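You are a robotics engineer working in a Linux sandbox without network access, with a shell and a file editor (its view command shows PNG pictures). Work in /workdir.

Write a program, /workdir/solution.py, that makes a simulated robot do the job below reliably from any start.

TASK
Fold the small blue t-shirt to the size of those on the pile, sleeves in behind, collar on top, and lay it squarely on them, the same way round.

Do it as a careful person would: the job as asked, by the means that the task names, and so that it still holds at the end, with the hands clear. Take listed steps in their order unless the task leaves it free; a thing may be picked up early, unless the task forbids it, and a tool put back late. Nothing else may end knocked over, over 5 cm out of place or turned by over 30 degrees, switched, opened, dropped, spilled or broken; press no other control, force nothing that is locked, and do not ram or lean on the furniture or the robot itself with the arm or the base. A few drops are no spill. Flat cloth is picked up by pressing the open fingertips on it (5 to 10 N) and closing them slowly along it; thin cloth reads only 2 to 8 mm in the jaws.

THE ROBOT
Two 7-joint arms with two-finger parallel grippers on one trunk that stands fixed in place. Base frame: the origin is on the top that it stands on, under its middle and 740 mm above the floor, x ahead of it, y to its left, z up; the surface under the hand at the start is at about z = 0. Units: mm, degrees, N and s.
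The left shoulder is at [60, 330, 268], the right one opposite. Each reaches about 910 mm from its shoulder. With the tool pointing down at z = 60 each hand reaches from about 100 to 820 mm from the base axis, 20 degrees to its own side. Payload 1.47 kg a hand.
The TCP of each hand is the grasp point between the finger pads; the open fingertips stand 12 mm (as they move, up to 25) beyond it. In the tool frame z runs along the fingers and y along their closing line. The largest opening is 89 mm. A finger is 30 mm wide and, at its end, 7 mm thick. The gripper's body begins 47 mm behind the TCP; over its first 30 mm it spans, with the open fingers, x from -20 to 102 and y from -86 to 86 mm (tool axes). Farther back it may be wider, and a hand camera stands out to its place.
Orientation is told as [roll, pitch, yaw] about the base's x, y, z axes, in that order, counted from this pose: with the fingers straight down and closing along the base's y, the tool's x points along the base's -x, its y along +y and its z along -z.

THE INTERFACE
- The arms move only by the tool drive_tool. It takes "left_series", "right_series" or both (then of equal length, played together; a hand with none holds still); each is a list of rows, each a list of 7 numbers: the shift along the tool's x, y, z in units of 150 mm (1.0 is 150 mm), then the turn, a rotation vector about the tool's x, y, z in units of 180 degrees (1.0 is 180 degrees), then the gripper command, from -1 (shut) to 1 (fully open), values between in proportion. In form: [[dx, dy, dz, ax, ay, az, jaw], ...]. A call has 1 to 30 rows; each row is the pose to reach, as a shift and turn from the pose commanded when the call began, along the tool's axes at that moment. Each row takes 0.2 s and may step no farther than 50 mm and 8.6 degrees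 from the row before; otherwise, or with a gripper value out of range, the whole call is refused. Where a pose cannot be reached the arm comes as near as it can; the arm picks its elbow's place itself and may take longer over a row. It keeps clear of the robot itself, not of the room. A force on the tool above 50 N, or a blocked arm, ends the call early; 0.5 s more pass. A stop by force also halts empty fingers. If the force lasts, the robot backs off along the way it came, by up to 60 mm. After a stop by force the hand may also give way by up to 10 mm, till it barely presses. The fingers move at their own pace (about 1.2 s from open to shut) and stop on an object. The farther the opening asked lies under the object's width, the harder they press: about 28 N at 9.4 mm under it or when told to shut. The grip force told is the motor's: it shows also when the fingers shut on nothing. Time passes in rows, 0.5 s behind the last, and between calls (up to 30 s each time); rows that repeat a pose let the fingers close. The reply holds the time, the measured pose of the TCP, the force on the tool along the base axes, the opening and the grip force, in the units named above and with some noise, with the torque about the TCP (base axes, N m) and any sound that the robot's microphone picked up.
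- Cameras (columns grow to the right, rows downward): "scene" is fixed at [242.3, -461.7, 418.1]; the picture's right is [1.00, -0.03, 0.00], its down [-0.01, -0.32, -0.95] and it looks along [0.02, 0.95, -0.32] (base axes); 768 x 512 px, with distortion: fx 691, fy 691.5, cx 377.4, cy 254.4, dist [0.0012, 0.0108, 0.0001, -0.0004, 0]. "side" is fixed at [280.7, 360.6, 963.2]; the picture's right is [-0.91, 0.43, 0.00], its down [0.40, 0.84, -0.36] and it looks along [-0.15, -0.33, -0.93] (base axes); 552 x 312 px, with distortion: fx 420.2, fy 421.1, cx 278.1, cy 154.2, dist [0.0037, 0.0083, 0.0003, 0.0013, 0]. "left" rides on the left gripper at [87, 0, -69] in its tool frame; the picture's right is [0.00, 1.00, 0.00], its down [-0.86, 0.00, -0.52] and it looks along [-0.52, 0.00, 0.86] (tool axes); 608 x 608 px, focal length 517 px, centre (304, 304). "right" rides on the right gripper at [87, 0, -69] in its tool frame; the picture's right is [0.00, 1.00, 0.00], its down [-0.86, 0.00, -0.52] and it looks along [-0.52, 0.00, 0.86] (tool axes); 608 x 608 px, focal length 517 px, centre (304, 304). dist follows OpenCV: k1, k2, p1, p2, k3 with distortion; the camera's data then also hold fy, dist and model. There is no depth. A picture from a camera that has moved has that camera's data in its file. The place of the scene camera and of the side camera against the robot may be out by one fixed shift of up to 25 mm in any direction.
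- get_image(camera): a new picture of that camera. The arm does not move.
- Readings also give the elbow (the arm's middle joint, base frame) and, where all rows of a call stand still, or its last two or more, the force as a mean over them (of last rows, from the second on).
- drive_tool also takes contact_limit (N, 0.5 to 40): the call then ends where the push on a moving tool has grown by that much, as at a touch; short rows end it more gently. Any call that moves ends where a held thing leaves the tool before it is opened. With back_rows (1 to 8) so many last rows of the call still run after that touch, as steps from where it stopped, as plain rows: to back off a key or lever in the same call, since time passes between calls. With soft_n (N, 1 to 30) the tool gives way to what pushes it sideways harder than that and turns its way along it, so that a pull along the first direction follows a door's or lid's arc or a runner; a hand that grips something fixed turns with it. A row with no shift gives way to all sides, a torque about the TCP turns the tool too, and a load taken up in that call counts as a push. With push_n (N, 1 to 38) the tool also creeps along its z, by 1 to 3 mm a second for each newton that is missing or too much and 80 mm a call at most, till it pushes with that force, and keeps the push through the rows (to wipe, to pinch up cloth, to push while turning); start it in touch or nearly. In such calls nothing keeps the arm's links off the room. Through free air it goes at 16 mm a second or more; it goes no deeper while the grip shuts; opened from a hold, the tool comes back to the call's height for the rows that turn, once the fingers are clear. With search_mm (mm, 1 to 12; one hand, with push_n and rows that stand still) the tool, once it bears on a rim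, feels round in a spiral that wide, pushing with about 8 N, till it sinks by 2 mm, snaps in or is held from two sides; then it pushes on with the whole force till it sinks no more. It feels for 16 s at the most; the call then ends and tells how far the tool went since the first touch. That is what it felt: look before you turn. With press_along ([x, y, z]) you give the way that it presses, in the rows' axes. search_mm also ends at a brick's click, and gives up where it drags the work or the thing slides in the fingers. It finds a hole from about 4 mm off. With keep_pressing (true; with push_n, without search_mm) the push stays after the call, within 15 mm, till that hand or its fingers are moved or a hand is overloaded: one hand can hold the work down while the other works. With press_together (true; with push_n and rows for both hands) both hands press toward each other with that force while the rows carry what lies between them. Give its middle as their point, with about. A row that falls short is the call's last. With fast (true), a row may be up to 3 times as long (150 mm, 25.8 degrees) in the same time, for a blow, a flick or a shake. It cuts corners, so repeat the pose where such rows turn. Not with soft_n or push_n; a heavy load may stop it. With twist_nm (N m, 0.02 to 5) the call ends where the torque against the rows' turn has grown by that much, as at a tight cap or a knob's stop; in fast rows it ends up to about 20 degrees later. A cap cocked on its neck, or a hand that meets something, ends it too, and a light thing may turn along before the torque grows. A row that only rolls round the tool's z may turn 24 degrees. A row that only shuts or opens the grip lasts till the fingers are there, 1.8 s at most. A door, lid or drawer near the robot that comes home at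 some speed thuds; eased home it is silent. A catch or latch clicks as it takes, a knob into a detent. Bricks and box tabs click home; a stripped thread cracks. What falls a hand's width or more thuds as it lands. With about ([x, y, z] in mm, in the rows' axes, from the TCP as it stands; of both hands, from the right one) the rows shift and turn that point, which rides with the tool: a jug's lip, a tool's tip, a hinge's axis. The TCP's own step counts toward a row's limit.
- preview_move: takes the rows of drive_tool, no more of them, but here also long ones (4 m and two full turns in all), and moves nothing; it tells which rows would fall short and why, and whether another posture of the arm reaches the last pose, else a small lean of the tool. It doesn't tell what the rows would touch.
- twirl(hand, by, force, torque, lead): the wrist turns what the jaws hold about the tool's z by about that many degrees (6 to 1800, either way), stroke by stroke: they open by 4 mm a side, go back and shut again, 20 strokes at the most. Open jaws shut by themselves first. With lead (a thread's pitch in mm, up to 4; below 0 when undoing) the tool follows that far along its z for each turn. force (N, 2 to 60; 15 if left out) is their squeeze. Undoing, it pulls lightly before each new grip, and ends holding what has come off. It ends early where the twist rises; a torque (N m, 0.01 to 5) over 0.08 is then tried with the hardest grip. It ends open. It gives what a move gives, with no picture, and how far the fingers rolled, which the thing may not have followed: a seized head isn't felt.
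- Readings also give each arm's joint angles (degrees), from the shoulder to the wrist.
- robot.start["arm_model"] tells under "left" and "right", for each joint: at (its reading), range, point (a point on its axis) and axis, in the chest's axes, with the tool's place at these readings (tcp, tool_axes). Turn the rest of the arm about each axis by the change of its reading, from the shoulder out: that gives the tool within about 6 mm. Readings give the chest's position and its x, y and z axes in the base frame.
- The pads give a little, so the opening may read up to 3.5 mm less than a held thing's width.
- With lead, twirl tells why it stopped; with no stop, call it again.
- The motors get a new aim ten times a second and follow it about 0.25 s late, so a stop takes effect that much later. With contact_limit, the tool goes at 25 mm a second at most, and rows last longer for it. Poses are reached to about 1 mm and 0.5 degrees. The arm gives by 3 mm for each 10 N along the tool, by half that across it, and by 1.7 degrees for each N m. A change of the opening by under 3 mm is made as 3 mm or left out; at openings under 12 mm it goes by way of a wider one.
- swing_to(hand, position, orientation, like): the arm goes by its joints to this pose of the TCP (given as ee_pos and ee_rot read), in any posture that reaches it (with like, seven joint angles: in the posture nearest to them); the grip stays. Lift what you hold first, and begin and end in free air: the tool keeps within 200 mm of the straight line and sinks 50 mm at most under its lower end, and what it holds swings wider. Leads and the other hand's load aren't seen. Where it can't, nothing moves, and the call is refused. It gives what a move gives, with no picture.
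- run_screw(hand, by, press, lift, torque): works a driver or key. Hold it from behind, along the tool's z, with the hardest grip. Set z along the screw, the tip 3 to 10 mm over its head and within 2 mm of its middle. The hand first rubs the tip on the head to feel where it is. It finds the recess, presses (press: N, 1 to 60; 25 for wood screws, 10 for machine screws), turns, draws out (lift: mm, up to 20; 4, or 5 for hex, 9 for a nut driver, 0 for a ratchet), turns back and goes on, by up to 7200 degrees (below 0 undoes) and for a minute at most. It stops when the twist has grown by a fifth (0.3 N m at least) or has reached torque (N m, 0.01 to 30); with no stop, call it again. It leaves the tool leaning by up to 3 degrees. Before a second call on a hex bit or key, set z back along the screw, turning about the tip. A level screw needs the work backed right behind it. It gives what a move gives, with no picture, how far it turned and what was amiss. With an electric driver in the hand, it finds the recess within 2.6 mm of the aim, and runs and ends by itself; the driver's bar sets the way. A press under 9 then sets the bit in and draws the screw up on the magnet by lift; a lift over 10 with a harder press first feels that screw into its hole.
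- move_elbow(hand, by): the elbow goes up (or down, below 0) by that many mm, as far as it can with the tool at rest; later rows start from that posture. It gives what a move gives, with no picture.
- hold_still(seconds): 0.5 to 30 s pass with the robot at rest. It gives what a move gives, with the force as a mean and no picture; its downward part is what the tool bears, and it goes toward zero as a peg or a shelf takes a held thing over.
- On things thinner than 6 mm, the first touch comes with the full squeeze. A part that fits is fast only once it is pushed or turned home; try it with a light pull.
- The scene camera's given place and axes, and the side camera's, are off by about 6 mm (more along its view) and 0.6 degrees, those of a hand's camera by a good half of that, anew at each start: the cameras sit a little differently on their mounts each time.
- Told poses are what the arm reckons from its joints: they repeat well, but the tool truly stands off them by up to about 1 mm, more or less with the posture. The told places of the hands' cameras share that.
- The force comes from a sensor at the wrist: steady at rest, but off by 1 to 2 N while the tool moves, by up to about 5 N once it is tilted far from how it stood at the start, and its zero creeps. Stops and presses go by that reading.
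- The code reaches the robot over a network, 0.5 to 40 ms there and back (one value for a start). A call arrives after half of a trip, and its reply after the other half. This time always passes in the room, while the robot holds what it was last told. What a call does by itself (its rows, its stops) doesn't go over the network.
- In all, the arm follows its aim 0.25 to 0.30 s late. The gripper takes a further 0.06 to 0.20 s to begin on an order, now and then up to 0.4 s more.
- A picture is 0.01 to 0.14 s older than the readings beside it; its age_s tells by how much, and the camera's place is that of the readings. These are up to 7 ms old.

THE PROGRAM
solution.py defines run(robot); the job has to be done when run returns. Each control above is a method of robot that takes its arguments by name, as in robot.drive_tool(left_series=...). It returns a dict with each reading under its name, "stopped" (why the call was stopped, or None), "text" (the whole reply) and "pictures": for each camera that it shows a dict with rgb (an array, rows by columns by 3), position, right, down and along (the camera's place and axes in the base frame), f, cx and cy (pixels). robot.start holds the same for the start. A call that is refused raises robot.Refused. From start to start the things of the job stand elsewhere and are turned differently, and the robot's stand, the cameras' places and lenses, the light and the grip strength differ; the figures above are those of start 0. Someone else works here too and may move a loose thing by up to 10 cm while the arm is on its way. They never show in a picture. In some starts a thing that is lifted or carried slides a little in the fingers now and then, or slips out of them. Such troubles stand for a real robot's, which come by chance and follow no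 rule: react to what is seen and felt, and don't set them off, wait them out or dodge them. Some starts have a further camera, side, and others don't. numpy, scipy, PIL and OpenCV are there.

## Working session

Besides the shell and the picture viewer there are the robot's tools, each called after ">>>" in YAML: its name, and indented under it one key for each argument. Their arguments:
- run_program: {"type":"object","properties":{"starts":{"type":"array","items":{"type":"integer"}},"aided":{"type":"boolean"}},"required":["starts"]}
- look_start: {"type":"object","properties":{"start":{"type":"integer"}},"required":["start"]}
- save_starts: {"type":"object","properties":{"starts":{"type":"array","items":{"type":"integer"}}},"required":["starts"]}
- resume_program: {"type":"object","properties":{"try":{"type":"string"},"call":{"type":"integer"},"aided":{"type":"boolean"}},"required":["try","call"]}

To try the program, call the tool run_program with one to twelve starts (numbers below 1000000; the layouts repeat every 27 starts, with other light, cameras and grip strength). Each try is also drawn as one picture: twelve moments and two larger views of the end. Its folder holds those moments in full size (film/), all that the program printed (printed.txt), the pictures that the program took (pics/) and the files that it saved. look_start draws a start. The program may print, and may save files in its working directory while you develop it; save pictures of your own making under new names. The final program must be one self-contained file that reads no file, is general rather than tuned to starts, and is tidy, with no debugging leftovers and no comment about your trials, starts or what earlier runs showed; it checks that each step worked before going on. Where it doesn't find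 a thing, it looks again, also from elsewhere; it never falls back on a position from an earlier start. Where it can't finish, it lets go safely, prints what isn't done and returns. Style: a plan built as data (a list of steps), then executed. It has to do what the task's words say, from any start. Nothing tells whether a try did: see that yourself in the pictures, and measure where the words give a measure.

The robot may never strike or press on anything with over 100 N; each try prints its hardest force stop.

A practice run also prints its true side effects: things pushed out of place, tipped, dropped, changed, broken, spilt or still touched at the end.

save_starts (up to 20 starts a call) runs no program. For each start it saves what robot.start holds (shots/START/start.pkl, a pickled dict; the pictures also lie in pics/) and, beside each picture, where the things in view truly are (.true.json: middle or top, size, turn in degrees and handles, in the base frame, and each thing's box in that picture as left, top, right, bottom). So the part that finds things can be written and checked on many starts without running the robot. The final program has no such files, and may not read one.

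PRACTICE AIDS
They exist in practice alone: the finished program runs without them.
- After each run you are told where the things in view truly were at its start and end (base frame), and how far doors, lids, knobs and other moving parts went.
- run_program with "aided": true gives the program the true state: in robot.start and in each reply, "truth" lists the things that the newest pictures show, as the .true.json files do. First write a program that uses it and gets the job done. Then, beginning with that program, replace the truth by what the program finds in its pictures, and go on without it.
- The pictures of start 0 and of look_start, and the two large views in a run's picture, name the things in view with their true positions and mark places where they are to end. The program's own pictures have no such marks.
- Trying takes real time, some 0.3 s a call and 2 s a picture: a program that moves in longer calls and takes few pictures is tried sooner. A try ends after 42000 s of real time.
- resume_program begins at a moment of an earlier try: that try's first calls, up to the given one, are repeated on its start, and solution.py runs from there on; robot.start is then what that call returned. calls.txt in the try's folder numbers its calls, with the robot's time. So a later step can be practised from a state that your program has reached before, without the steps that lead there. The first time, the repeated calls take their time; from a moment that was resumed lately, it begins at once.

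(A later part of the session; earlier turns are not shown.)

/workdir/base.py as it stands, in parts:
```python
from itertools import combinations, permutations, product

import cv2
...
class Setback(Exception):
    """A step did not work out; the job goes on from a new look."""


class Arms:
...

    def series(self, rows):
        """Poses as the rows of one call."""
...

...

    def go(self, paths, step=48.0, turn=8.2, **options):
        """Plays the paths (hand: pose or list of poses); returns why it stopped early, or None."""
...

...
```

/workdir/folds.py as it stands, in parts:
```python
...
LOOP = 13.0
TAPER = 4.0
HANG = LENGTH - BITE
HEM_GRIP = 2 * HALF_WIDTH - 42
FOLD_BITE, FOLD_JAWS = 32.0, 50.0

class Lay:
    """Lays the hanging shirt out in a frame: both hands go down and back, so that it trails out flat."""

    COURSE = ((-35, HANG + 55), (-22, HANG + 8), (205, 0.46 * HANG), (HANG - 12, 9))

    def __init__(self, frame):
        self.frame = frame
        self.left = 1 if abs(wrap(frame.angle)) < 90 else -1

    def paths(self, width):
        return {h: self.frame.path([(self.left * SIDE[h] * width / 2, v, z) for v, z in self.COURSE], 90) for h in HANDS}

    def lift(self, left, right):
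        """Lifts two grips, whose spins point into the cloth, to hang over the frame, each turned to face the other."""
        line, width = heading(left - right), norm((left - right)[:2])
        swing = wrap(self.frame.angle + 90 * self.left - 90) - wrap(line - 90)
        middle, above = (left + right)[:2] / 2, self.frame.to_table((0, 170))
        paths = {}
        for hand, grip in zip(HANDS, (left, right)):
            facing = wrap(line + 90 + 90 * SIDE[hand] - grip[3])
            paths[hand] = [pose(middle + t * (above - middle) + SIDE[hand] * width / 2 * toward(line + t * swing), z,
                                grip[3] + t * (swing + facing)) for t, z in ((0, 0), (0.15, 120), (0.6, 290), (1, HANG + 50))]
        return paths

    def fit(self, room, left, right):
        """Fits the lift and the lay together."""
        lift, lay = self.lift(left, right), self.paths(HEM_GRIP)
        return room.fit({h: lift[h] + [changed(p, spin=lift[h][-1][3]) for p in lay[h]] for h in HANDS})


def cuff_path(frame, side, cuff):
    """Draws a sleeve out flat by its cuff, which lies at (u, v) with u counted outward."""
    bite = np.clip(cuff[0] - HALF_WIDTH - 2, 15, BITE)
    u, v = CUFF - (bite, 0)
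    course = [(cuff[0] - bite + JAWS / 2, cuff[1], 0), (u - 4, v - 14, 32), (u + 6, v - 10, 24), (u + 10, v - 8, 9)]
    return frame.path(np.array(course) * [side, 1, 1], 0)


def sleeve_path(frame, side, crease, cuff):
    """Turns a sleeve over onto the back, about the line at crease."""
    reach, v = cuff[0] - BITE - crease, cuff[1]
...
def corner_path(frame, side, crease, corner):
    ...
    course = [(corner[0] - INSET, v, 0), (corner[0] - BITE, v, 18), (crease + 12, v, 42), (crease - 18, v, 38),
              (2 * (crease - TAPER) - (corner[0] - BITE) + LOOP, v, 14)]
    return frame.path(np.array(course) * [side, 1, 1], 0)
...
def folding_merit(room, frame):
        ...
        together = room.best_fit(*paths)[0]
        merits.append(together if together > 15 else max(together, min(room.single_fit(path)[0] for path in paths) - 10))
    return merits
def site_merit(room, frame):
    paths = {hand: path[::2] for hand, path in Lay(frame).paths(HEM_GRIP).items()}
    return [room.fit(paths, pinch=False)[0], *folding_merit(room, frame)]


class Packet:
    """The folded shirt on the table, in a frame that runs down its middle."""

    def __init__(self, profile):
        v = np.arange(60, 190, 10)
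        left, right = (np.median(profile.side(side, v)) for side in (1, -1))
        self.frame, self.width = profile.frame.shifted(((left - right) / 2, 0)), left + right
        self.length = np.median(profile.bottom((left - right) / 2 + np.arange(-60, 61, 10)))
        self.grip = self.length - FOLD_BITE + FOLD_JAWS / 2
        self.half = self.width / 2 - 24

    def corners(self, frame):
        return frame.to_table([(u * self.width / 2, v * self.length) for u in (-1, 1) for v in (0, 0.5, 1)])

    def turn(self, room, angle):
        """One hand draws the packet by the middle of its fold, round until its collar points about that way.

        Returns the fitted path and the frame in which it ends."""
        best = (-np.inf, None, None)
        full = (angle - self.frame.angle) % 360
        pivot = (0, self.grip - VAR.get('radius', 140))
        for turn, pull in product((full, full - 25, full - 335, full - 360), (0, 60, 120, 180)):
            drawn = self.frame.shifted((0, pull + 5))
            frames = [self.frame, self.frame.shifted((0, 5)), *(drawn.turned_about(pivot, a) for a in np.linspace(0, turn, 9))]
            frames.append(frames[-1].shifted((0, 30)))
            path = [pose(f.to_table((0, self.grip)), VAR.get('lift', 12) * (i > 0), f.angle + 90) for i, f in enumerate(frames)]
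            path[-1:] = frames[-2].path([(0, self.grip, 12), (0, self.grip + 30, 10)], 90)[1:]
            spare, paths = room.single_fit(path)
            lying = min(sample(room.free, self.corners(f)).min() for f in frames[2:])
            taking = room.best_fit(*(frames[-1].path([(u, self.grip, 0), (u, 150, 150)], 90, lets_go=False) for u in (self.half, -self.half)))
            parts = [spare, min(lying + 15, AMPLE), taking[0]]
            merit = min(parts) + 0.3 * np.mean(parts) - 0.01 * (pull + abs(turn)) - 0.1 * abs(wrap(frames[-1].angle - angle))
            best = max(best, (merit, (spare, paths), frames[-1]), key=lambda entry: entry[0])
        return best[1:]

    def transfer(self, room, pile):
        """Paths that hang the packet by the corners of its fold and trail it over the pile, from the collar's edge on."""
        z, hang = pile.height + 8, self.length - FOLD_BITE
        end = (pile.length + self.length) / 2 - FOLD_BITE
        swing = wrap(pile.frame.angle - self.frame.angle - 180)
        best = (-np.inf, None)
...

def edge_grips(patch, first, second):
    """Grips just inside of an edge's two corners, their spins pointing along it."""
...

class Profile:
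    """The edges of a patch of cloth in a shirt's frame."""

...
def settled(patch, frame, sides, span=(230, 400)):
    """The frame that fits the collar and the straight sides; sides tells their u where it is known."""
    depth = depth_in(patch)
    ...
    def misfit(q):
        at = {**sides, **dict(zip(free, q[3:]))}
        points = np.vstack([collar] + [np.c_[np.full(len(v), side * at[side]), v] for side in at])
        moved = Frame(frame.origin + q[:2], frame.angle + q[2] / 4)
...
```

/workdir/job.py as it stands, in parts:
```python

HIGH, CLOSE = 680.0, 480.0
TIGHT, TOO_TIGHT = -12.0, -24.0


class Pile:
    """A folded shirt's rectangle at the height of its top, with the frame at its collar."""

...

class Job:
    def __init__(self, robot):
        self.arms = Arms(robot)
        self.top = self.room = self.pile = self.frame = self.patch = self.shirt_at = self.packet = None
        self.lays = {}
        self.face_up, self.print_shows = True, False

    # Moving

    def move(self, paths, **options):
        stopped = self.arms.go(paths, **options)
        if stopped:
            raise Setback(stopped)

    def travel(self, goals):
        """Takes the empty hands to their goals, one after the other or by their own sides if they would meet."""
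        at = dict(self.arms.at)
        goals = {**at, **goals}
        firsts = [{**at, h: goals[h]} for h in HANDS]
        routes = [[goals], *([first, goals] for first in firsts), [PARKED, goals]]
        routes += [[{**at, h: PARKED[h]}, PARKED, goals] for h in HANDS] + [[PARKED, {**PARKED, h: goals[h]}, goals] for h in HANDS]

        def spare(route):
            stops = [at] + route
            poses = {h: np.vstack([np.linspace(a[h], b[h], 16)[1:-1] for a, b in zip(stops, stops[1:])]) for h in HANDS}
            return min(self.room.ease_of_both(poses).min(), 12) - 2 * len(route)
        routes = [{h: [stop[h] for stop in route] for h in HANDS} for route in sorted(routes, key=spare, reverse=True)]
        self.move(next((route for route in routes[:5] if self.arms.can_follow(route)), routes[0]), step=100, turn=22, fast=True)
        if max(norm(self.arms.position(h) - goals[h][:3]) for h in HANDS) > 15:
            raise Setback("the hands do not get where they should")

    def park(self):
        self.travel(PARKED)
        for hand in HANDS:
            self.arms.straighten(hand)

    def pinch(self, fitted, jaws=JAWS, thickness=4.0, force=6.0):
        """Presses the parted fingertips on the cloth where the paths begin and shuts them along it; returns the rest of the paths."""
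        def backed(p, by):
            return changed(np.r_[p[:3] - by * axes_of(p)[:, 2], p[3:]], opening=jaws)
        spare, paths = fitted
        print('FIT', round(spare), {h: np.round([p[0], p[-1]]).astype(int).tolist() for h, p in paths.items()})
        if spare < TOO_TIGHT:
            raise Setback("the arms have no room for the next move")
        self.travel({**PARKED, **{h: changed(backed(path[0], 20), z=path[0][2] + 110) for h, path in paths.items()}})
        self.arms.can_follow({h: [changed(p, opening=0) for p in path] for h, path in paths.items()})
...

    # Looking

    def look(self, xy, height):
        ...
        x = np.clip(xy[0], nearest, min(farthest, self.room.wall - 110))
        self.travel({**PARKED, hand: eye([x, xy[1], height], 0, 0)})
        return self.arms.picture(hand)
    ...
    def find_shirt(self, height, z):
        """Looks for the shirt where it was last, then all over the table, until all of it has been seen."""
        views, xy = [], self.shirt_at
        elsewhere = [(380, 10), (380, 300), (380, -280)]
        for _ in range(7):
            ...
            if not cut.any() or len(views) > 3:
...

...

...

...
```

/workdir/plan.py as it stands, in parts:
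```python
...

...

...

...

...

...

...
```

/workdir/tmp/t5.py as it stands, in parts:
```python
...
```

View /workdir/tmp/s.png

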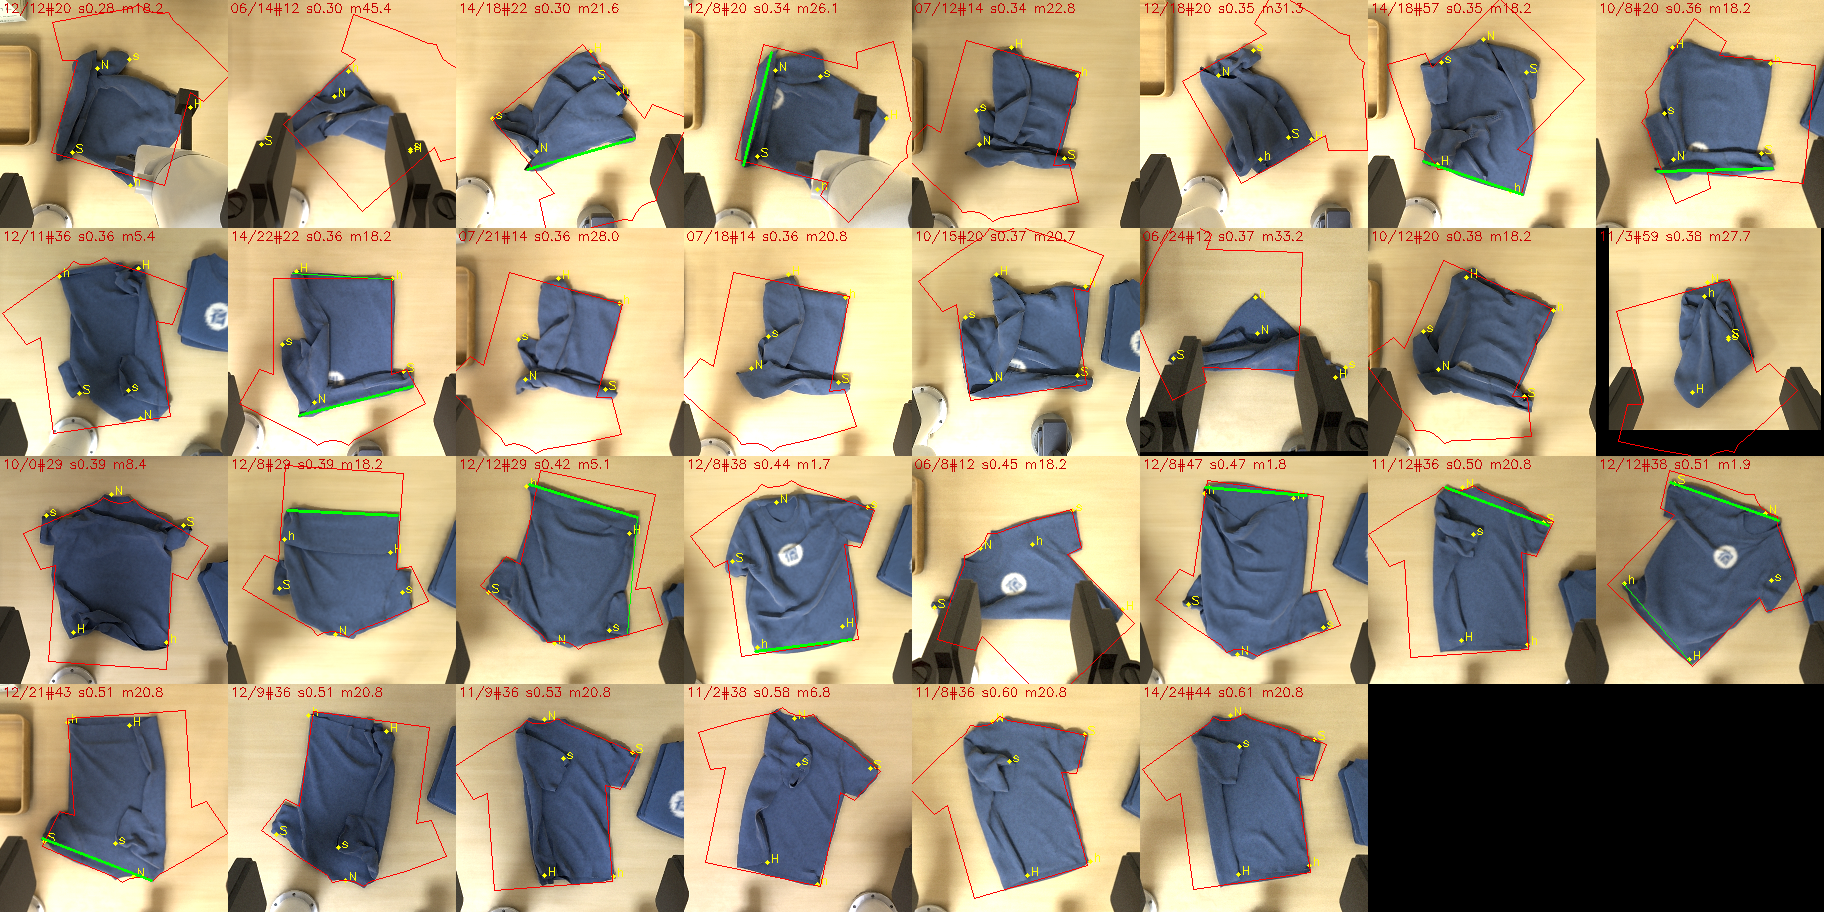

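```bash
cd /workdir; mkdir -p old3; cp base.py top.py plan.py folds.py job.py var.py old3/; python3 - <<'E'
s=open('base.py').read()
s=s.replace("from itertools import combinations, permutations, product\n","import re\nfrom itertools import combinations, permutations, product\n")
s=s.replace('''    """A step did not work out; the job goes on from a new look."""
''','''    """A step did not work out; the shirt has to be spread out anew."""


class Miss(Exception):
    """The fingers caught no cloth; the step can be tried again."""
''')
a=s.index('    def series(self, rows):'); b=s.index('    def go(self, paths')
s=s[:a]+'''    def series(self, rows, winding=False):
        """Poses as the rows of one call; winding counts their turns on past a half turn."""
        series = {}
        for hand, poses in rows.items():
            poses, frame = np.array(poses), axes_of(self.at[hand])
            turns = Rotation.from_matrix(frame.T @ axes_of(poses)).as_rotvec() / np.pi
            for i in range(1, len(turns) if winding else 0):
                turns[i] = min((turns[i], turns[i] - 2 * unit(turns[i])), key=lambda turn: norm(turn - turns[i - 1]))
            jaws = np.clip(2 * poses[:, 6] / OPEN - 1, -1, 1)
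            series[hand + "_series"] = np.c_[(poses[:, :3] - self.at[hand][:3]) @ frame / 150, turns, jaws].tolist()
        return series

    def shortfall(self, paths):
        """By how many mm and degrees the robot expects to fall short of the paths."""
        rows = {h: poses[:30] for h, poses in self.rows(paths, 600.0, 70.0).items()}
        try:
            text = self.robot.preview_move(**self.series(rows, winding=True))["text"]
        except self.robot.Refused as e:
            print('PREVIEW refused', e)
            return 0.0
        if "fall short" in text: print('PREVIEW', text[:200].replace('\\n', ' / '))
        figures = re.findall(r"short by ([\\d.]+) mm and ([\\d.]+) degrees", text)
        return max([float(mm) + float(degrees) for mm, degrees in figures], default=50.0 * ("fall short" in text))

'''+s[b:]
open('base.py','w').write(s)

s=open('plan.py').read()
s=s.replace('''MAST = np.array([[0.0, 0.0, 40.0], [0.0, 0.0, 110.0], [-40.0, 0.0, 250.0], [-60.0, 0.0, 400.0]])
''','''MAST = np.array([[0.0, 0.0, 40.0], [0.0, 0.0, 110.0], [-40.0, 0.0, 250.0], [-60.0, 0.0, 400.0]])
TRUNK = np.vstack([BASES["left"] + COLUMN, BASES["right"] + COLUMN, MAST])
TRUNK_RADII = np.array([78, 72, 72] * 2 + [55] * 4, float)
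''')
s=s.replace('''                  gap(lower, radii, balls[..., :3, :], RADII[:3]), gap(lower, radii, MAST, np.full(len(MAST), 55.0))]''','''                  gap(lower, radii, TRUNK, TRUNK_RADII)]''')
a=s.index('    def wound(self'); b=s.index('    def fit(self')
s=s[:a]+'''    def windings(self, hand, paths):
        """The spins that a hand may begin its path with, half a turn apart; the one that suits wrist and camera comes first."""
        path = np.array(paths[hand])
        out = bearing(hand, path)

        def trouble(spins):
            camera = path[:, :2] + 90 * toward(spins)
            crowded = max(150 - norm(camera[:, None] - TRUNK[[0, 3, 6], :2]).min(), camera[:, 0].max() + 60 - self.wall, 0)
            if len(paths) == 2:
                crowded += max(300 - norm(camera - np.array(paths[OTHER[hand]])[:, :2]).min(), 0) / 3
            return max(np.abs(spins - out).max() - 160, 0) + 0.3 * crowded + 0.02 * np.abs(spins - out).max()
        either = [min((path[:, 3] + 360 * k + half for k in range(-2, 3)), key=trouble) for half in (0, 180)]
        return [spins[0] for spins in sorted(either, key=trouble)]

'''+s[b:]
s=s.replace('''            other = np.array(paths[OTHER[hand]]) if len(paths) == 2 else None
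            first = spins[hand] if spins else self.wound(hand, path, other)
''','''            first = spins[hand] if spins else self.windings(hand, paths)[0]
''')
a=s.index('    def best_fit(self'); b=s.index('    def site(self')
s=s[:a]+'''    def best_fit(self, *paths):
        """Fits one or two fingertip paths to the hands that they suit better."""
        return max((self.fit(shares) for shares in shared(*paths)), key=lambda fitted: fitted[0])

    def ways(self, shares, leans=LEANS):
        """All fits of these shares of the work, with each hand turned either way round; the roomiest comes first."""
        ways = []
        for paths in shares:
            windings = {hand: self.windings(hand, paths) for hand in paths}
            for picks in product((0, 1), repeat=len(paths)):
                spare, fitted = self.fit(paths, {h: windings[h][pick] for h, pick in zip(paths, picks)}, leans=leans)
                ways.append((spare - 3 * sum(picks), fitted))
        return sorted(ways, key=lambda way: -way[0])

'''+s[b:]
s=s.replace('''class Room:
''','''def shared(*paths):
    """The ways of sharing one or two paths out to the hands."""
    return [dict(zip(hands, paths)) for hands in permutations(HANDS, len(paths))]


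class Room:
''')
s=s.replace("self.fit(shares) for shares in shared","self.fit(share) for share in shared")
s=s.replace("if ranked[0][0] > 13 and size < 16:","if ranked[0][0] > 22 and size < 16:")
open('plan.py','w').write(s)

s=open('folds.py').read()
s=s.replace("TAPER = 4.0\nHANG = LENGTH - BITE\n","TAPER = 10.0\nSHOULDER = np.array([152.0, 60.0])\nPRINT_DOWN = 143.0\n")
a=s.index('class Lay:'); b=s.index('def sleeve_path')
s=s[:a]+'''class Lay:
    """Lays the hanging shirt out: both hands go down and back, so that it trails out flat on a site."""

    def __init__(self, site, by_hem=True):
        self.frame = site if by_hem else site.turned_about((0, LENGTH / 2), 180)
        self.hang = LENGTH - BITE - (0 if by_hem else 50)
        self.left = 1 if abs(wrap(self.frame.angle)) < 90 else -1

    def paths(self, width):
        course = ((-35, self.hang + 55), (-22, self.hang + 8), (0.5 * self.hang, 0.46 * self.hang), (self.hang - 12, 9))
        return {h: self.frame.path([(self.left * SIDE[h] * width / 2, v, z) for v, z in course], 90) for h in HANDS}

    def lift(self, left, right):
        """Lifts two grips, whose spins point into the cloth, to hang over the frame, each turned to face the other."""
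        line, width = heading(left - right), norm((left - right)[:2])
        swing = wrap(self.frame.angle + 90 * self.left - 90) - wrap(line - 90)
        middle, above = (left + right)[:2] / 2, self.frame.to_table((0, 170))
        paths = {}
        for hand, grip in zip(HANDS, (left, right)):
            facing = wrap(line + 90 + 90 * SIDE[hand] - grip[3])
            paths[hand] = [pose(middle + t * (above - middle) + SIDE[hand] * width / 2 * toward(line + t * swing), z,
                                grip[3] + t * (swing + facing)) for t, z in ((0, 0), (0.15, 120), (0.6, 290), (1, self.hang + 50))]
        return paths

    def ways(self, room, left, right):
        """Fits the lift and the lay together."""
        lift, lay = self.lift(left, right), self.paths(HEM_GRIP)
        return room.ways([{h: lift[h] + [changed(p, spin=lift[h][-1][3]) for p in lay[h]] for h in HANDS}])

    def held(self, edge):
        """Whether an edge lies where the hands let go."""
        return self.frame.from_table(np.mean(edge, axis=0))[1] > self.hang - 90


def cuff_path(frame, side, cuff):
    """Draws a sleeve out flat by its cuff, which lies at (u, v) with u counted outward."""
    bite = np.clip(cuff[0] - HALF_WIDTH - 2, 15, BITE)
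    u, v, z = CUFF[0] - bite + VAR.get('out', 2), CUFF[1] - VAR.get('up', 14), VAR.get('cuffz', 14)
    course = [(cuff[0] - bite + JAWS / 2, cuff[1], 0), ((cuff[0] + u) / 2 - 4, (cuff[1] + v) / 2, z), (u - 4, v, z), (u, v, 12)]
    return frame.path(np.array(course) * [side, 1, 1], 0, brush=14)


'''+s[b:]
s=s.replace("(2 * (crease - TAPER) -","(2 * (crease - VAR.get('taper', TAPER)) -")
s=s.replace("min(room.single_fit(path)[0] for path in paths) - 10","min(room.best_fit(path)[0] for path in paths) - 15")
s=s.replace("return [room.fit(paths, pinch=False)[0], *folding_merit(room, frame)]","return [min(room.fit(paths, pinch=False)[0] + 8, AMPLE), *folding_merit(room, frame)]")
a=s.index('class Packet:'); b=s.index('def edge_grips')
s=s[:a]+'''class Packet:
    """The folded shirt on the table, in a frame that runs down its middle."""

    def __init__(self, patch, frame):
        profile = Profile(patch, frame)
        left, right = (np.median(profile.side(side, np.arange(60, 190, 10))) for side in (1, -1))
        self.frame, self.width = frame.shifted(((left - right) / 2, 0)), left + right
        self.length = np.median(profile.bottom((left - right) / 2 + np.arange(-60, 61, 10)))
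        self.grip = self.length - FOLD_BITE + FOLD_JAWS / 2
        self.half = self.width / 2 - 24
        self.fullness = patch.sum() * CELL ** 2 / (self.width * self.length)
        self.overhang = overhang(patch, self.frame, self.width, self.length)

    def corners(self, frame):
        return frame.to_table([(u * self.width / 2, v * self.length) for u in (-1, 1) for v in (0, 0.5, 1)])

    def turn(self, room, angle):
        """One hand draws the packet by the middle of its fold, round until its collar points about that way.

        Returns the fingertip's path and the frame in which it ends."""
        turns = []
        full = (angle - self.frame.angle) % 360
        pivot = (0, self.grip - 140)
        for turn, pull in product((full, full - 25, full - 335, full - 360), (0, 60, 120, 180)):
            drawn = self.frame.shifted((0, pull + 5))
            frames = [self.frame, self.frame.shifted((0, 5)), *(drawn.turned_about(pivot, a) for a in np.linspace(0, turn, 9))]
            path = [pose(f.to_table((0, self.grip)), 12 * (i > 0), f.angle + 90) for i, f in enumerate(frames)]
            path += frames[-1].path([(0, self.grip, 12), (0, self.grip + 30, 10)], 90)[1:]
            frames.append(frames[-1].shifted((0, 30)))
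            lying = min(sample(room.free, self.corners(f)).min() for f in frames[2:])
            taking = [frames[-1].path([(u, self.grip, 0), (u, 150, 150)], 90, brush=0) for u in (self.half, -self.half)]
            parts = [room.best_fit(path)[0], min(lying + 15, AMPLE), room.best_fit(*taking)[0]]
            merit = min(parts) + 0.3 * np.mean(parts) - 0.01 * (pull + abs(turn)) - 0.1 * abs(wrap(frames[-1].angle - angle))
            turns.append((merit, path, frames[-1]))
        return max(turns, key=lambda entry: entry[0])[1:]

    def transfer(self, pile, start):
        """Paths that hang the packet by the corners of its fold and trail it over the pile, from start at the collar's edge on."""
        z, hang = pile.height + 8, self.length - FOLD_BITE
        end = (pile.length + self.length) / 2 - FOLD_BITE
        swing = wrap(pile.frame.angle - self.frame.angle - 180)
        paths = {}
        for hand in HANDS:
            course = [(self.grip, 0), (0.8 * hang, 0.7 * hang), (0.7 * hang, z + hang + 50)]
            take = self.frame.path([(-SIDE[hand] * self.half, v, height) for v, height in course], 90, brush=0)
            course = [(start, z + hang + 45), (start + 12, z + hang - 20), (0.5 * hang, z + 0.62 * hang), (end, z + 20)]
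            give = pile.frame.path([(SIDE[hand] * self.half, v, height) for v, height in course], 90)
            paths[hand] = take + [changed(p, spin=take[0][3] + swing) for p in give]
        return paths


def overhang(patch, frame, width, length):
    """How far the patch stands out over a rectangle that has its collar at the frame."""
    return (np.abs(frame.from_table(outline(patch)) - (0, length / 2)) - (width / 2, length / 2)).max()


'''+s[b:]
s=s.replace('''class Profile:
''','''def nearest_corners(ring, frame, corner):
    """The places of the outline next to a flat shirt's corner and its mirror image, counter-clockwise, and how far off they lie."""
    corners = frame.to_table([corner, corner * [-1, 1]])
    gaps, index = cKDTree(ring).query(corners if corner[1] > LENGTH / 2 else corners[::-1])
    return tuple(ring[index]), gaps.sum()


class Profile:
''')
s=s.replace('''        points = np.vstack([collar] + [np.c_[np.full(len(v), side * at[side]), v] for side in at])''','''        points = np.vstack([collar] + [np.c_[side * (at[side] - (side in free) * TAPER * v / LENGTH), v] for side in at])''')
s=s.replace('''sides tells their u where it is known."""''','''sides tells their u, or None where they are folded in."""''')
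open('folds.py','w').write(s)

s=open('plan.py').read()
s=s.replace("def path(self, points, ridge, lets_go=True):","def path(self, points, ridge, brush=BRUSH):")
s=s.replace("        if lets_go:\n","        if brush:\n").replace("path[-1][:2] + BRUSH * unit","path[-1][:2] + brush * unit")
open('plan.py','w').write(s)

s=open('job.py').read()
s=s.replace("HIGH, CLOSE = 680.0, 480.0\nTIGHT, TOO_TIGHT = -12.0, -24.0\n","HIGH, CLOSE = 680.0, 480.0\nTIGHT, TOO_TIGHT = -12.0, -24.0\nTIME_LIMIT = 330.0\n")
a=s.index('class Job:'); b=s.index('    # Looking')
s=s[:a]+'''class Job:
    def __init__(self, robot):
        self.arms = Arms(robot)
        self.top = self.room = self.pile = self.frame = self.patch = self.packet = self.shirt_at = None
        self.seen_from = self.last_lay = self.way_back = None
        self.face_up, self.print_shows, self.on_pile, self.stacked = True, False, False, False
        self.sites, self.misses = {}, 0

    # Moving

    def move(self, paths, **options):
        stopped = self.arms.go(paths, **options)
        if stopped:
            raise Setback(stopped)

    def route(self, goals):
        """The way for the empty hands to their goals, one after the other or by their own sides if they would meet."""
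        at = dict(self.arms.at)
        goals = {**at, **goals}
        ahead = {h: changed(p, xy=(max(p[0], 360), p[1]), z=max(p[2], 330)) for h, p in at.items()}
        routes = [[goals], *([{**at, h: goals[h]}, goals] for h in HANDS), [PARKED, goals]]
        routes += [[{**at, h: PARKED[h]}, PARKED, goals] for h in HANDS] + [[PARKED, {**PARKED, h: goals[h]}, goals] for h in HANDS]
        routes += [[ahead, {**ahead, h: PARKED[h]}, PARKED, goals] for h in HANDS]

        def spare(route):
            stops = [at] + route
            poses = {h: np.vstack([np.linspace(a[h], b[h], 16)[1:-1] for a, b in zip(stops, stops[1:])]) for h in HANDS}
            return min(self.room.ease_of_both(poses).min(), 12) - 2 * len(route)
        tried = []
        for route in sorted(routes, key=spare, reverse=True):
            paths = {h: [stop[h] for stop in route] for h in HANDS}
            tried.append((self.arms.shortfall(paths), paths))
            if tried[-1][0] == 0:
                break
        return min(tried, key=lambda entry: entry[0])[1]

    def travel(self, route):
        self.move(route, step=100, turn=22, fast=True)
        if max(norm(self.arms.position(h) - route[h][-1][:3]) for h in HANDS) > 15:
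            raise Setback("the hands do not get where they should")

    def park(self):
        self.travel(self.route(PARKED))
        for hand in HANDS:
            self.arms.straighten(hand)

    def choose(self, ways, least=TOO_TIGHT):
        """The roomiest of the ways that the robot can follow: the route to its start and its paths, or None."""
        tried = []
        for spare, paths in ways:
            if spare < least or len(tried) == 4 or (tried and tried[-1][0] == 0):
                break
            above = {h: changed(backed(path[0], 20), z=path[0][2] + 110, opening=JAWS) for h, path in paths.items()}
            route = self.route({**PARKED, **above})
            short = self.arms.shortfall({h: route[h] + paths.get(h, [])[:-1] for h in HANDS})
            print('FIT', round(spare), short, {h: np.round([p[0], p[-1]]).astype(int).tolist() for h, p in paths.items()})
            tried.append((short, route, paths))
        best = min(tried, key=lambda entry: entry[0], default=(np.inf,))
        if best[0] >= 14: print('NOWAY', round(ways[0][0]), best[0])
        return best[1:] if best[0] < 14 else None

    def pinch(self, way, jaws=JAWS, thickness=4.0, force=6.0):
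        """Presses the parted fingertips on the cloth where the paths begin and shuts them along it; returns the rest of the paths."""
        if way is None:
            raise Setback("the arms have no room for the next move")
        route, paths = way
        jaws, force = jaws + 8 * min(self.misses, 2), min(force + self.misses, 9)
        self.travel(route)
        self.seen_from, self.way_back = None, [{h: changed(path[0], z=path[0][2] + 25) for h, path in paths.items()}]
        self.move({h: changed(backed(path[0], thickness + 7), opening=jaws) for h, path in paths.items()}, step=40)
        still = 4 + int(thickness // 20) * 8
        self.move({h: [self.arms.at[h]] * still + [changed(self.arms.at[h], opening=0)] for h in paths}, push_n=force)
        if not self.holding(paths):
            self.misses += 1
            raise Miss
        self.misses = 0
        return {h: path[1:] for h, path in paths.items()}

    def holding(self, hands):
        return all(self.arms.opening(hand) >= 1.0 for hand in hands)

    def carry(self, paths, step):
        """Carries the cloth along the paths and remembers the way."""
        self.move({h: [changed(p, opening=0) for p in path] for h, path in paths.items()}, step=step)
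        self.way_back += [dict(zip(paths, stop)) for stop in zip(*paths.values())]

    def draw_taut(self, widest):
        """Moves the hands apart until the cloth between them pulls; returns how far apart to keep the fingertips."""
        at = self.arms.at
        line = at["left"][:2] - at["right"][:2]
        slack = max(widest - norm(line), 10) / 2
        taut = self.arms.go({h: changed(at[h], xy=at[h][:2] + SIDE[h] * slack * unit(line)) for h in HANDS}, step=10, contact_limit=2.0)
        left, right = (at[h][:3] + FINGERTIP * axes_of(at[h])[:, 2] for h in HANDS)
        return norm(left - right) - (8 if taut else 0)

    def put_down(self, paths, step):
        """Carries the cloth along the paths, parts the fingers, brushes on and rises."""
        self.carry({h: path[:-1] for h, path in paths.items()}, step)
        self.way_back = None
        self.move({h: [path[-2], path[-1], changed(path[-1], z=path[-1][2] + 30), changed(path[-1], z=path[-1][2] + 110)]
                   for h, path in paths.items()}, step=42)
        self.park()

    def let_go(self):
        """Takes what the hands hold back down to where they got it, opens them and parks them."""
        at, stops, self.way_back = self.arms.at, self.way_back, None
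        if stops:
            self.arms.go({h: [changed(stop[h], opening=0) for stop in stops[::-1]] for h in stops[0]})
            self.arms.go({h: changed(at[h], opening=JAWS) for h in stops[0]})
        self.arms.go({h: changed(at[h], z=max(at[h][2] + 30, 200), opening=max(at[h][6], JAWS)) for h in HANDS})
        if self.room:
            self.park()

'''+s[b:]
s=s.replace("        self.travel({**PARKED, hand: eye([x, xy[1], height], 0, 0)})","        self.travel(self.route({**PARKED, hand: eye([x, xy[1], height], 0, 0)}))")
s=s.replace('''        views, xy = [], self.shirt_at
''','''        if self.seen_from == height:
            return
        views, xy, asked = [], self.shirt_at, height
''')
s=s.replace('''CELL ** 2 > 250
                return
''','''CELL ** 2 > 250
                self.seen_from = asked
                return
''')
a=s.index('    # The steps'); 
s=s[:a]+'''    def find_packet(self):
        self.shirt_at = self.frame.to_table((0, 112))
        self.find_shirt(CLOSE, 12.0)
        middle, _, angle = cv2.minAreaRect(outline(self.patch).astype(np.float32))
        frame = Frame(middle, self.frame.angle + wrap(4 * (angle - self.frame.angle)) / 4).shifted((0, -110))
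        self.packet = packet = Packet(self.patch, settled(self.patch, frame, {1: None, -1: None}, (60, 190)))
        self.frame = packet.frame
        self.report(); print('PACKET', packet.width, packet.length, round(packet.fullness, 2), round(packet.overhang, 1))
        wider, longer = packet.width - self.pile.width, packet.length - self.pile.length
        if not (-22 < wider < 28 and -18 < longer < 32) or packet.fullness < 0.85 or packet.overhang > 22:
            raise Setback("the folded shirt is out of shape")

    def report(self):
        p = Profile(self.patch, self.frame); v = np.array([50, 100, 150, 200, 260, 320, 380, 420]); u = np.arange(-80, 81, 20)
        print('FRAME', self.frame.origin, round(self.frame.angle, 1), 'L', p.side(1, v), 'R', p.side(-1, v), 'top', p.top(u), 'bottom', p.bottom(u))

    # Spreading out

    def site(self, angle):
        """The best place for folding with the collar pointing about that way."""
        if angle not in self.sites:
            self.sites[angle] = site = self.room.site(FOOTPRINT, lambda f: site_merit(self.room, f), angle + np.arange(-60, 61, 15))
            print('SITE', site.origin, site.angle, np.array(site_merit(self.room, site)))
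        return self.sites[angle]

    def edges_to_lift(self, ring, match):
        """The edges that the shirt may be lifted by, the most promising first, each with whether it is the hem."""
        def held(edge):
            return self.last_lay is not None and self.last_lay.held(edge)
        edges = [((a, b), True) for _, a, b in straight_edges(ring)
                 if not held((a, b)) and (match is None or match.from_table((a + b) / 2)[1] > LENGTH - 70)][:1]
        if match:
            ends = [(*nearest_corners(ring, match, corner), is_hem) for corner, is_hem in ((HALF_SHAPE[-1], True), (SHOULDER, False))]
            edges += [(edge, is_hem) for edge, _, is_hem in sorted(ends, key=lambda end: end[1] + 90 * held(end[0]))]
        elif self.last_lay:
            edges.append((end_corners(ring, -self.last_lay.frame.axes[1]), True))
        return [(edge, is_hem) for edge, is_hem in edges if norm(edge[0] - edge[1]) > 165]

    def lay_out_by_edge(self, edge, is_hem):
        """Takes the hem or the shoulders by their corners and lays the shirt out face down, or failing that face up."""
        grips = edge_grips(self.patch, *edge)
        wearers = grips[::-1] if self.face_up == is_hem else grips
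        for angle, hands, face_up in ((0, wearers, False), (180, wearers[::-1], False), (0, wearers[::-1] if is_hem else wearers, True)):
            if hands[0][1] - hands[1][1] < -120:
                continue
            lay = Lay(self.site(angle), by_hem=is_hem or face_up)
            print('HEM' if is_hem else 'SHOULDERS', angle, face_up, *edge)
            way = self.choose(lay.ways(self.room, *hands))
            if way:
                self.lay_out(lay, self.pinch(way), 2 * HALF_WIDTH + (10 if is_hem else 60))
                self.face_up = face_up
                return True
        return False

    def lay_out_by_tips(self, ring):
        """Takes two tips that lie well apart."""
        def merit(pair):
            return -abs(norm(pair[0][0] - pair[1][0]) - 320) - 0.3 * (pair[0][2] + pair[1][2])
        lay = Lay(self.site(0))
        pairs = sorted(combinations(tips(ring, widest=160), 2), key=merit, reverse=True)
        for pair in pairs[self.misses // 2:]:
            grips = sorted((pose(place + 20 * inward, 0, heading(inward)) for place, inward, _ in pair), key=lambda p: -p[1])
            print('TIPS', pair[0][0], pair[1][0])
            way = self.choose(lay.ways(self.room, *grips), TIGHT - 6)
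            if way:
                self.lay_out(lay, self.pinch(way, jaws=50, thickness=8), 400)
                self.face_up = True
                return True
        return False

    def lay_out(self, lay, paths, widest):
        """Lifts the pinched shirt, draws it taut and lays it out."""
        self.carry({hand: path[:3] for hand, path in paths.items()}, 48)
        width = self.draw_taut(widest) if self.holding(HANDS) else HEM_GRIP
        spins = {h: self.arms.at[h][3] for h in HANDS}
        spare, paths = self.room.fit(lay.paths(width), spins, pinch=False)
        while spare < 0 and width > HEM_GRIP + 10:
            width -= 20
            spare, paths = self.room.fit(lay.paths(width), spins, pinch=False)
        print('LAY', 0, round(width), spare)
        if spare < TOO_TIGHT:
            raise Setback("there is no room to lay the shirt out")
        self.shirt_at, self.last_lay = lay.frame.to_table((0, 235)), lay
        self.put_down(paths, 48)

    def move_to_site(self, xy, z, thickness):
        """One hand lifts the shirt at one place and puts it down where there is room."""
        site = self.site(0).to_table((0, 180))
        ridge = heading(site - xy) + 90
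        path = [pose(xy, z, ridge), pose(xy, z + 330, ridge)] + Frame(site, ridge - 90).path([(0, 0, z + 330), (0, 30, 40)], 90, brush=5)
        self.put_down(self.pinch(self.choose(self.room.ways(shared(path))), jaws=60, thickness=thickness), 40)
        self.shirt_at, self.last_lay = site, None

    # The steps: each looks, and tells that it is done or else makes one more attempt

    def survey(self, attempt):
        shift = 60 * attempt
        wide = {"left": eye([380 + shift, 300, HIGH], 0, 0), "right": eye([380 + shift, -280, HIGH], 0, 0)}
        self.move({h: [changed(self.arms.at[h], xy=wide[h][:2] + [40, 0], z=420, spin=0.6 * self.arms.at[h][3]), wide[h]] for h in HANDS},
                  step=90, turn=20, fast=True)
        views = [View(self.arms.picture(hand), 0) for hand in HANDS]
        self.move({"left": eye([380, 10 + shift, HIGH], 0, 0), "right": PARKED["right"]}, step=100, fast=True)
        views.append(View(self.arms.picture("left"), 0))
        cloth = np.any([v.cloth for v in views], axis=0) & np.all([v.cloth | ~v.seen for v in views], axis=0)
        found = sorted(patches(cloth, 3000), key=lambda p: GRID[p].mean(0)[1])
        if not found:
            return False
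        self.top = bare_top(views, cloth)
        self.room = Room(self.top, cloth, 70.0)
        pile = next(filter(None, (self.find_pile(GRID[patch].mean(0)) for patch in found)), None)
        if pile is None:
            self.park()
            return False
        self.take_pile(pile)
        print('PILE', self.pile.middle, self.pile.frame.angle, self.pile.width, self.pile.length, self.pile.height, self.pile.fullness, 'wall', self.room.wall)
        loose = patches(cloth & ~filled(pile.corners(20)), 3000)
        self.shirt_at = GRID[loose[0] if loose else self.top].mean(0)
        return True

    def take_pile(self, pile):
        self.pile, self.room = pile, Room(self.top, filled(pile.corners(7)), pile.height + 12)

    def clear_pile(self, attempt):
        """Takes the shirt off the pile if it has come to lie badly there."""
        if not self.on_pile:
            return True
        if self.misses < 2:
            self.move_to_site(self.pile.middle, self.pile.height + 8, 35)
        self.on_pile = self.stacked = False
        self.take_pile(self.find_pile(self.pile.middle) or self.pile)
        return True

    def spread(self, attempt):
        """Lifts the shirt by two ends and lays it out, until it lies flat and face down where it can be folded."""
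        self.find_shirt(HIGH if self.last_lay else CLOSE, 5.0)
        match, share = best_match(self.patch)
        self.frame, misfit = lying_open(self.patch, match)
        if self.print_shows or misfit < 2:
            self.face_up = self.print_shows
        profile = Profile(self.patch, self.frame)
        sleeves = min(profile.side(side, np.arange(50, 216, 2.0)).max() for side in (1, -1)) - HALF_WIDTH
        print('STATE', self.patch.sum() * 4, round(share, 2), 'up' if self.face_up else 'down', self.print_shows, self.frame.origin, round(self.frame.angle), 'misfit', round(misfit, 2), 'sleeves', sleeves)
        if misfit < 1 and not self.face_up and (sleeves > 14 or attempt > 3):
            print('MERIT', np.array(folding_merit(self.room, self.frame)))
            if min(folding_merit(self.room, self.frame)) > TOO_TIGHT + 4:
                self.last_lay = None
                return True
        ring = outline(self.patch)
        edges = self.edges_to_lift(ring, match if share > 0.42 else None) if self.misses < 3 and attempt % 6 < 5 else []
        if not (any(self.lay_out_by_edge(*edge) for edge in edges) or self.lay_out_by_tips(ring)):
            self.move_to_site(self.shirt_at, 0, 35)
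        return False

    def draw_sleeves(self, attempt):
        """Takes the cuffs and draws the sleeves out flat."""
        self.find_shirt(HIGH, 5.0)
        self.frame = lying_open(self.patch, self.frame)[0]
        profile = Profile(self.patch, self.frame)
        cuffs = {side: profile.cuff(side) for side in (1, -1)}
        self.report(); print('CUFFS', cuffs)
        if min(cuff[0] for cuff in cuffs.values()) > CUFF[0] - (16, 36, 60)[attempt]:
            return True
        way = self.choose(self.room.ways(shared(*(cuff_path(self.frame, side, cuff) for side, cuff in cuffs.items()))), TIGHT)
        if way and attempt < 2:
            self.put_down(self.pinch(way), 20)
        return False

    def fold_side(self, attempt, side):
        """Turns the sleeve and the hem's corner over together, or one after the other where the arms are in each other's way."""
        self.find_shirt(HIGH, 5.0)
        self.frame = settled(self.patch, self.frame, {-side: HALF_WIDTH if side > 0 else None})
        profile, crease = Profile(self.patch, self.frame), self.pile.width / 2 + 2
        hem = profile.bottom(side * (profile.side(side, 370) - 25))
        cuff, corner = profile.cuff(side), (profile.side(side, hem - 30), hem)
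        self.report(); print('SIDE', side, 'crease', crease, 'cuff', cuff, 'corner', corner)
        paths = [corner_path(self.frame, side, crease, corner)] * bool(corner[0] > crease + 25)
        paths += [sleeve_path(self.frame, side, crease, cuff)] * bool(cuff[0] > crease + 40)
        if not paths:
            off = profile.side(side, np.arange(70, hem - 30, 10)) - crease
            if off.max() > 20 or off.min() < -32 or hem < LENGTH - 60:
                raise Setback("the side is not folded straight")
            return True
        way = None if VAR.get('single') and len(paths) == 2 else self.choose(self.room.ways(shared(*paths)), TIGHT)
        self.shirt_at = self.frame.to_table((0, 230))
        self.put_down(self.pinch(way or self.choose(self.room.ways(shared(paths[0])))), 30)
        return False

    def fold_hem(self, attempt):
        """Both hands take the hem up to the shoulders, or one takes its middle where there is no room for two."""
        self.find_shirt(HIGH, 5.0)
        if Profile(self.patch, self.frame).bottom(0) < 0.75 * LENGTH:
            self.find_packet()
            return True
        self.frame = settled(self.patch, self.frame, {1: None, -1: None})
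        profile = Profile(self.patch, self.frame)
        across = [side * (profile.side(side, profile.bottom(0) - 30) - 24) for side in (1, -1)]
        *corners, middle = hem_paths(self.frame, [(u, profile.bottom(u)) for u in across + [np.mean(across)]], self.pile.length + VAR.get('long', 2))
        way = (None if VAR.get('one') else self.choose(self.room.ways(shared(*corners)))) or self.choose(self.room.ways(shared(middle)))
        self.put_down(self.pinch(way, thickness=10, force=8), 36)
        return False

    def turn_round(self, attempt):
        """Turns the packet on the table so that, laid over, it has its collar where those on the pile have theirs."""
        self.find_packet()
        angle = self.pile.frame.angle + 180
        if abs(wrap(self.frame.angle - angle)) < 50:
            return True
        path, expected = self.packet.turn(self.room, angle)
        print('TURN', expected.origin, expected.angle)
        paths = self.pinch(self.choose(self.room.ways(shared(path))), jaws=FOLD_JAWS, thickness=14, force=8)
        self.frame = expected
        self.put_down(paths, 36)
        return False

    def stack(self, attempt):
        """Both hands lift the packet by the corners of its fold and lay it over onto the pile."""
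        if self.stacked:
            return self.check_pile()
        self.find_packet()
        self.take_pile(self.find_pile(self.pile.middle) or self.pile)
        ways = [(spare - drawback, paths) for start, drawback in ((-40, 0), (-5, 8))
                for spare, paths in self.room.ways([self.packet.transfer(self.pile, start)], MORE_LEANS)]
        paths = self.pinch(self.choose(sorted(ways, key=lambda way: -way[0])), jaws=FOLD_JAWS, thickness=14, force=8)
        for first, last in ((0, 2), (2, 3)):
            self.carry({h: path[first:last] for h, path in paths.items()}, 36)
            self.on_pile = last == 3 and not any(self.holding([hand]) for hand in HANDS)
            if not self.holding(HANDS):
                raise Setback("the folded shirt has slipped out of the fingers")
        self.arms.picture('scene')
        self.on_pile = self.stacked = True
        self.put_down({h: path[3:] for h, path in paths.items()}, 30)
        return False

    def check_pile(self):
        """The shirt has to show its print in the right place and must not stand out over the pile."""
        pile = self.pile
        view, patch = self.look_at_whole(pile.middle, pile.height + 25)
        self.arms.picture('scene')
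        logo = None if view is None else Pile(view, patch, pile.height + 25).logo
        if logo is None:
            raise Setback("the shirt's print does not show on the pile")
        off = pile.frame.from_table(logo) - (0, PRINT_DOWN + (pile.length - self.packet.length) / 2)
        standing_out = overhang(patch, pile.frame, pile.width, pile.length)
        print('FINAL', off, round(standing_out, 1), 'pile logo', pile.frame.from_table(pile.logo))
        if VAR.pop('redo', 0) or np.abs(off).max() > 35 or standing_out > 35:
            raise Setback("the shirt does not lie squarely on the pile")
        self.park()
        return True


# What to do, by which step with which arguments, and how many attempts it is given.
PLAN = [
    ("find the shirt and the pile", Job.survey, (), 3),
    ("keep the pile clear", Job.clear_pile, (), 4),
    ("spread the shirt out face down", Job.spread, (), 14),
    ("draw the sleeves out", Job.draw_sleeves, (), 3),
    ("fold one side and its sleeve in", Job.fold_side, (1,), 5),
    ("fold the other side and its sleeve in", Job.fold_side, (-1,), 5),
    ("fold the hem up", Job.fold_hem, (), 4),
    ("turn the folded shirt round", Job.turn_round, (), 4),
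    ("lay the shirt on the pile", Job.stack, (), 4),
]
BEGIN_AGAIN, SPREADING = 1, 2


def complete(job, step, arguments, attempts, deadline):
    for attempt in range(attempts):
        if job.arms.reply["time_s"] > deadline:
            break
        try:
            if step(job, attempt, *arguments):
                return
        except Miss:
            print('MISS')
            job.let_go()
    raise Setback("it does not work out")


def run(robot):
    job, at, setbacks = Job(robot), 0, 0
    while at < len(PLAN):
        name, step, arguments, attempts = PLAN[at]
        print('STEP', name)
        try:
            complete(job, step, arguments, attempts, VAR.get('limit', TIME_LIMIT) if at <= SPREADING else np.inf)
            at += 1
        except Exception as trouble:
            print('SETBACK', f"Could not {name}: {trouble}."); print(traceback.format_exc() if not isinstance(trouble, Setback) else '')
            setbacks += 1
            try:
                job.let_go()
            except (Setback, robot.Refused) as more:
                print(f"The hands could not be parked: {more}.")
            if at == 0 or setbacks > VAR.get('setbacks', 6) or job.arms.reply["time_s"] > VAR.get('limit', TIME_LIMIT):
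                print("Not done: " + "; ".join(entry[0] for entry in PLAN[at:]) + ".")
                return
            at = BEGIN_AGAIN
'''
s=s.replace("class Pile:\n",'''def backed(p, by):
    """The pose drawn back along the fingers."""
    return np.r_[p[:3] - by * axes_of(p)[:, 2], p[3:]]


class Pile:
''')
open('job.py','w').write(s)
E
cat > var.py <<'E'
VARIANTS = {}
E
./mk.sh base.py top.py plan.py folds.py job.py var.py
python3 - <<'E'
s=open('/workdir/tmp/t5.py').read()
a=s.index("exec(open('/workdir/tmp/why.py')"); b=s.index("_init=Job")
s=s[:a]+s[b:]
a=s.index("def hook("); b=s.index("src=pickle")
s=s[:a]+'''_pd=Job.put_down
def pd(self,*a):
    f=sys._getframe(1); n=f.f_code.co_name; _pd(self,*a); k=J['stage']
    if n=='lay_out': J['lay']=f.f_locals['lay']; J['stage']=min(k+1,2)
    if n=='fold_side': J['stage']=3 if f.f_locals['side']>0 else 4
    if n in('fold_hem','turn_round'): J['stage']=5; J['packet']=self.frame
    if n=='stack': J['stage']=7
Job.put_down=pd
'''+s[b:]
s=s.replace("""(l.split()[-1][:5] if l[:3] in('TIP','HEM','LAY') else l.split()[1]) for l in L if l[:4] in('TIPS','HEM ','LAY ','FIT ','STAC','CRAS'))""","""(l.split()[-1][:5] if l[:3]=='LAY' else l[8:] if l[:4]=='SETB' else l.split()[1]) for l in L if l[:4] in('LAY ','FIT ','SETB','NOWA','CRAS','FINA'))""")
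s=s.replace("VAR.clear(); VARIANTS.clear(); run(F)","VAR.clear(); VARIANTS.clear(); VAR['setbacks']=0; run(F)")
open('/workdir/tmp/t5.py','w').write(s)
E
(python3 tmp/t5.py 18 10 15 11 24 > tmp/a.txt &  python3 tmp/t5.py 5 2 0 9 16 > tmp/b.txt; wait); cat tmp/a.txt tmp/b.txt | cut -c1-330
```

```text
18 cpu 7 sim 111 F:12 L:11.5 F:12 L:11.5 F:25 F:25 F:22 F:25 F:9 F:[ ['SITE [613.  30.] 0.0 [19.5 25.  25.  25. ]']
10 cpu 6 sim 80 F:11 L:11.25 F:11 L:11.25 F:25 F:25 F:22 S:Could not fold the hem up: the folded shirt is out of shape. ['SITE [ 607.7 -136.3] -15.458569630652056 [19.2 25.  25.  25. ]']
15 cpu 16 sim 116 F:1 L:-3.90 F:1 L:-4.33 F:-5 F:-9 F:-8 F:22 F:14 F:[ ['SITE [475.9 239.9] 23.93962063260002 [ 9.  -7.4 -5.  -7.1]']
11 cpu 14 sim 90 F:-15 L:-14.0 F:-15 L:-14.1 F:-7 F:0 F:-4 S:Could not fold the hem up: the folded shirt is out of shape. ['SITE [425.6 359.7] 37.44647489050955 [-6.9 -1.5 -7.5 -3.2]']
24 cpu 8 sim 110 F:8 L:9.174 F:8 L:11.25 F:25 F:25 F:22 F:25 F:13 F:[ ['SITE [598.8 111.9] 10.841048378541206 [16.3 25.  25.  25. ]']
5 cpu 15 sim 117 F:4 L:4.0 F:4 L:0.140 F:15 N:-159 F:22 F:9 F:22 F:-12 F:[ ['SITE [ 673.5 -212.7] 19.104257831461137 [12.  12.5 15.  10. ]']
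2 cpu 8 sim 115 F:11 L:11.25 F:11 L:11.25 F:25 F:25 F:22 F:25 F:-9 F:[ ['SITE [ 603.9 -163.3] -17.07104845042852 [19.2 21.8 25.  25. ]']
0 cpu 13 sim 112 F:1 L:2.684 F:1 L:4.0 F:22 F:4 F:-3 F:22 F:12 F:[ ['SITE [614.6 183.3] 0.4301592019425191 [ 9.2 -1.2 23.8  5.3]']
9 cpu 15 sim 114 F:14 L:14.5 F:14 L:14.5 F:13 F:19 F:9 F:25 F:20 F:[ ['SITE [474.1 281.3] 32.629164021863744 [22.5 10.4 13.5 17.5]']
16 cpu 15 sim 97 F:2 L:3.372 F:2 L:5.197 F:14 F:15 F:16 F:22 S:Could not turn the folded shirt round: the folded shirt is out of shape. ['SITE [607.4 201.6] 14.269305257584085 [10.5 17.5 13.8 10. ]']
```

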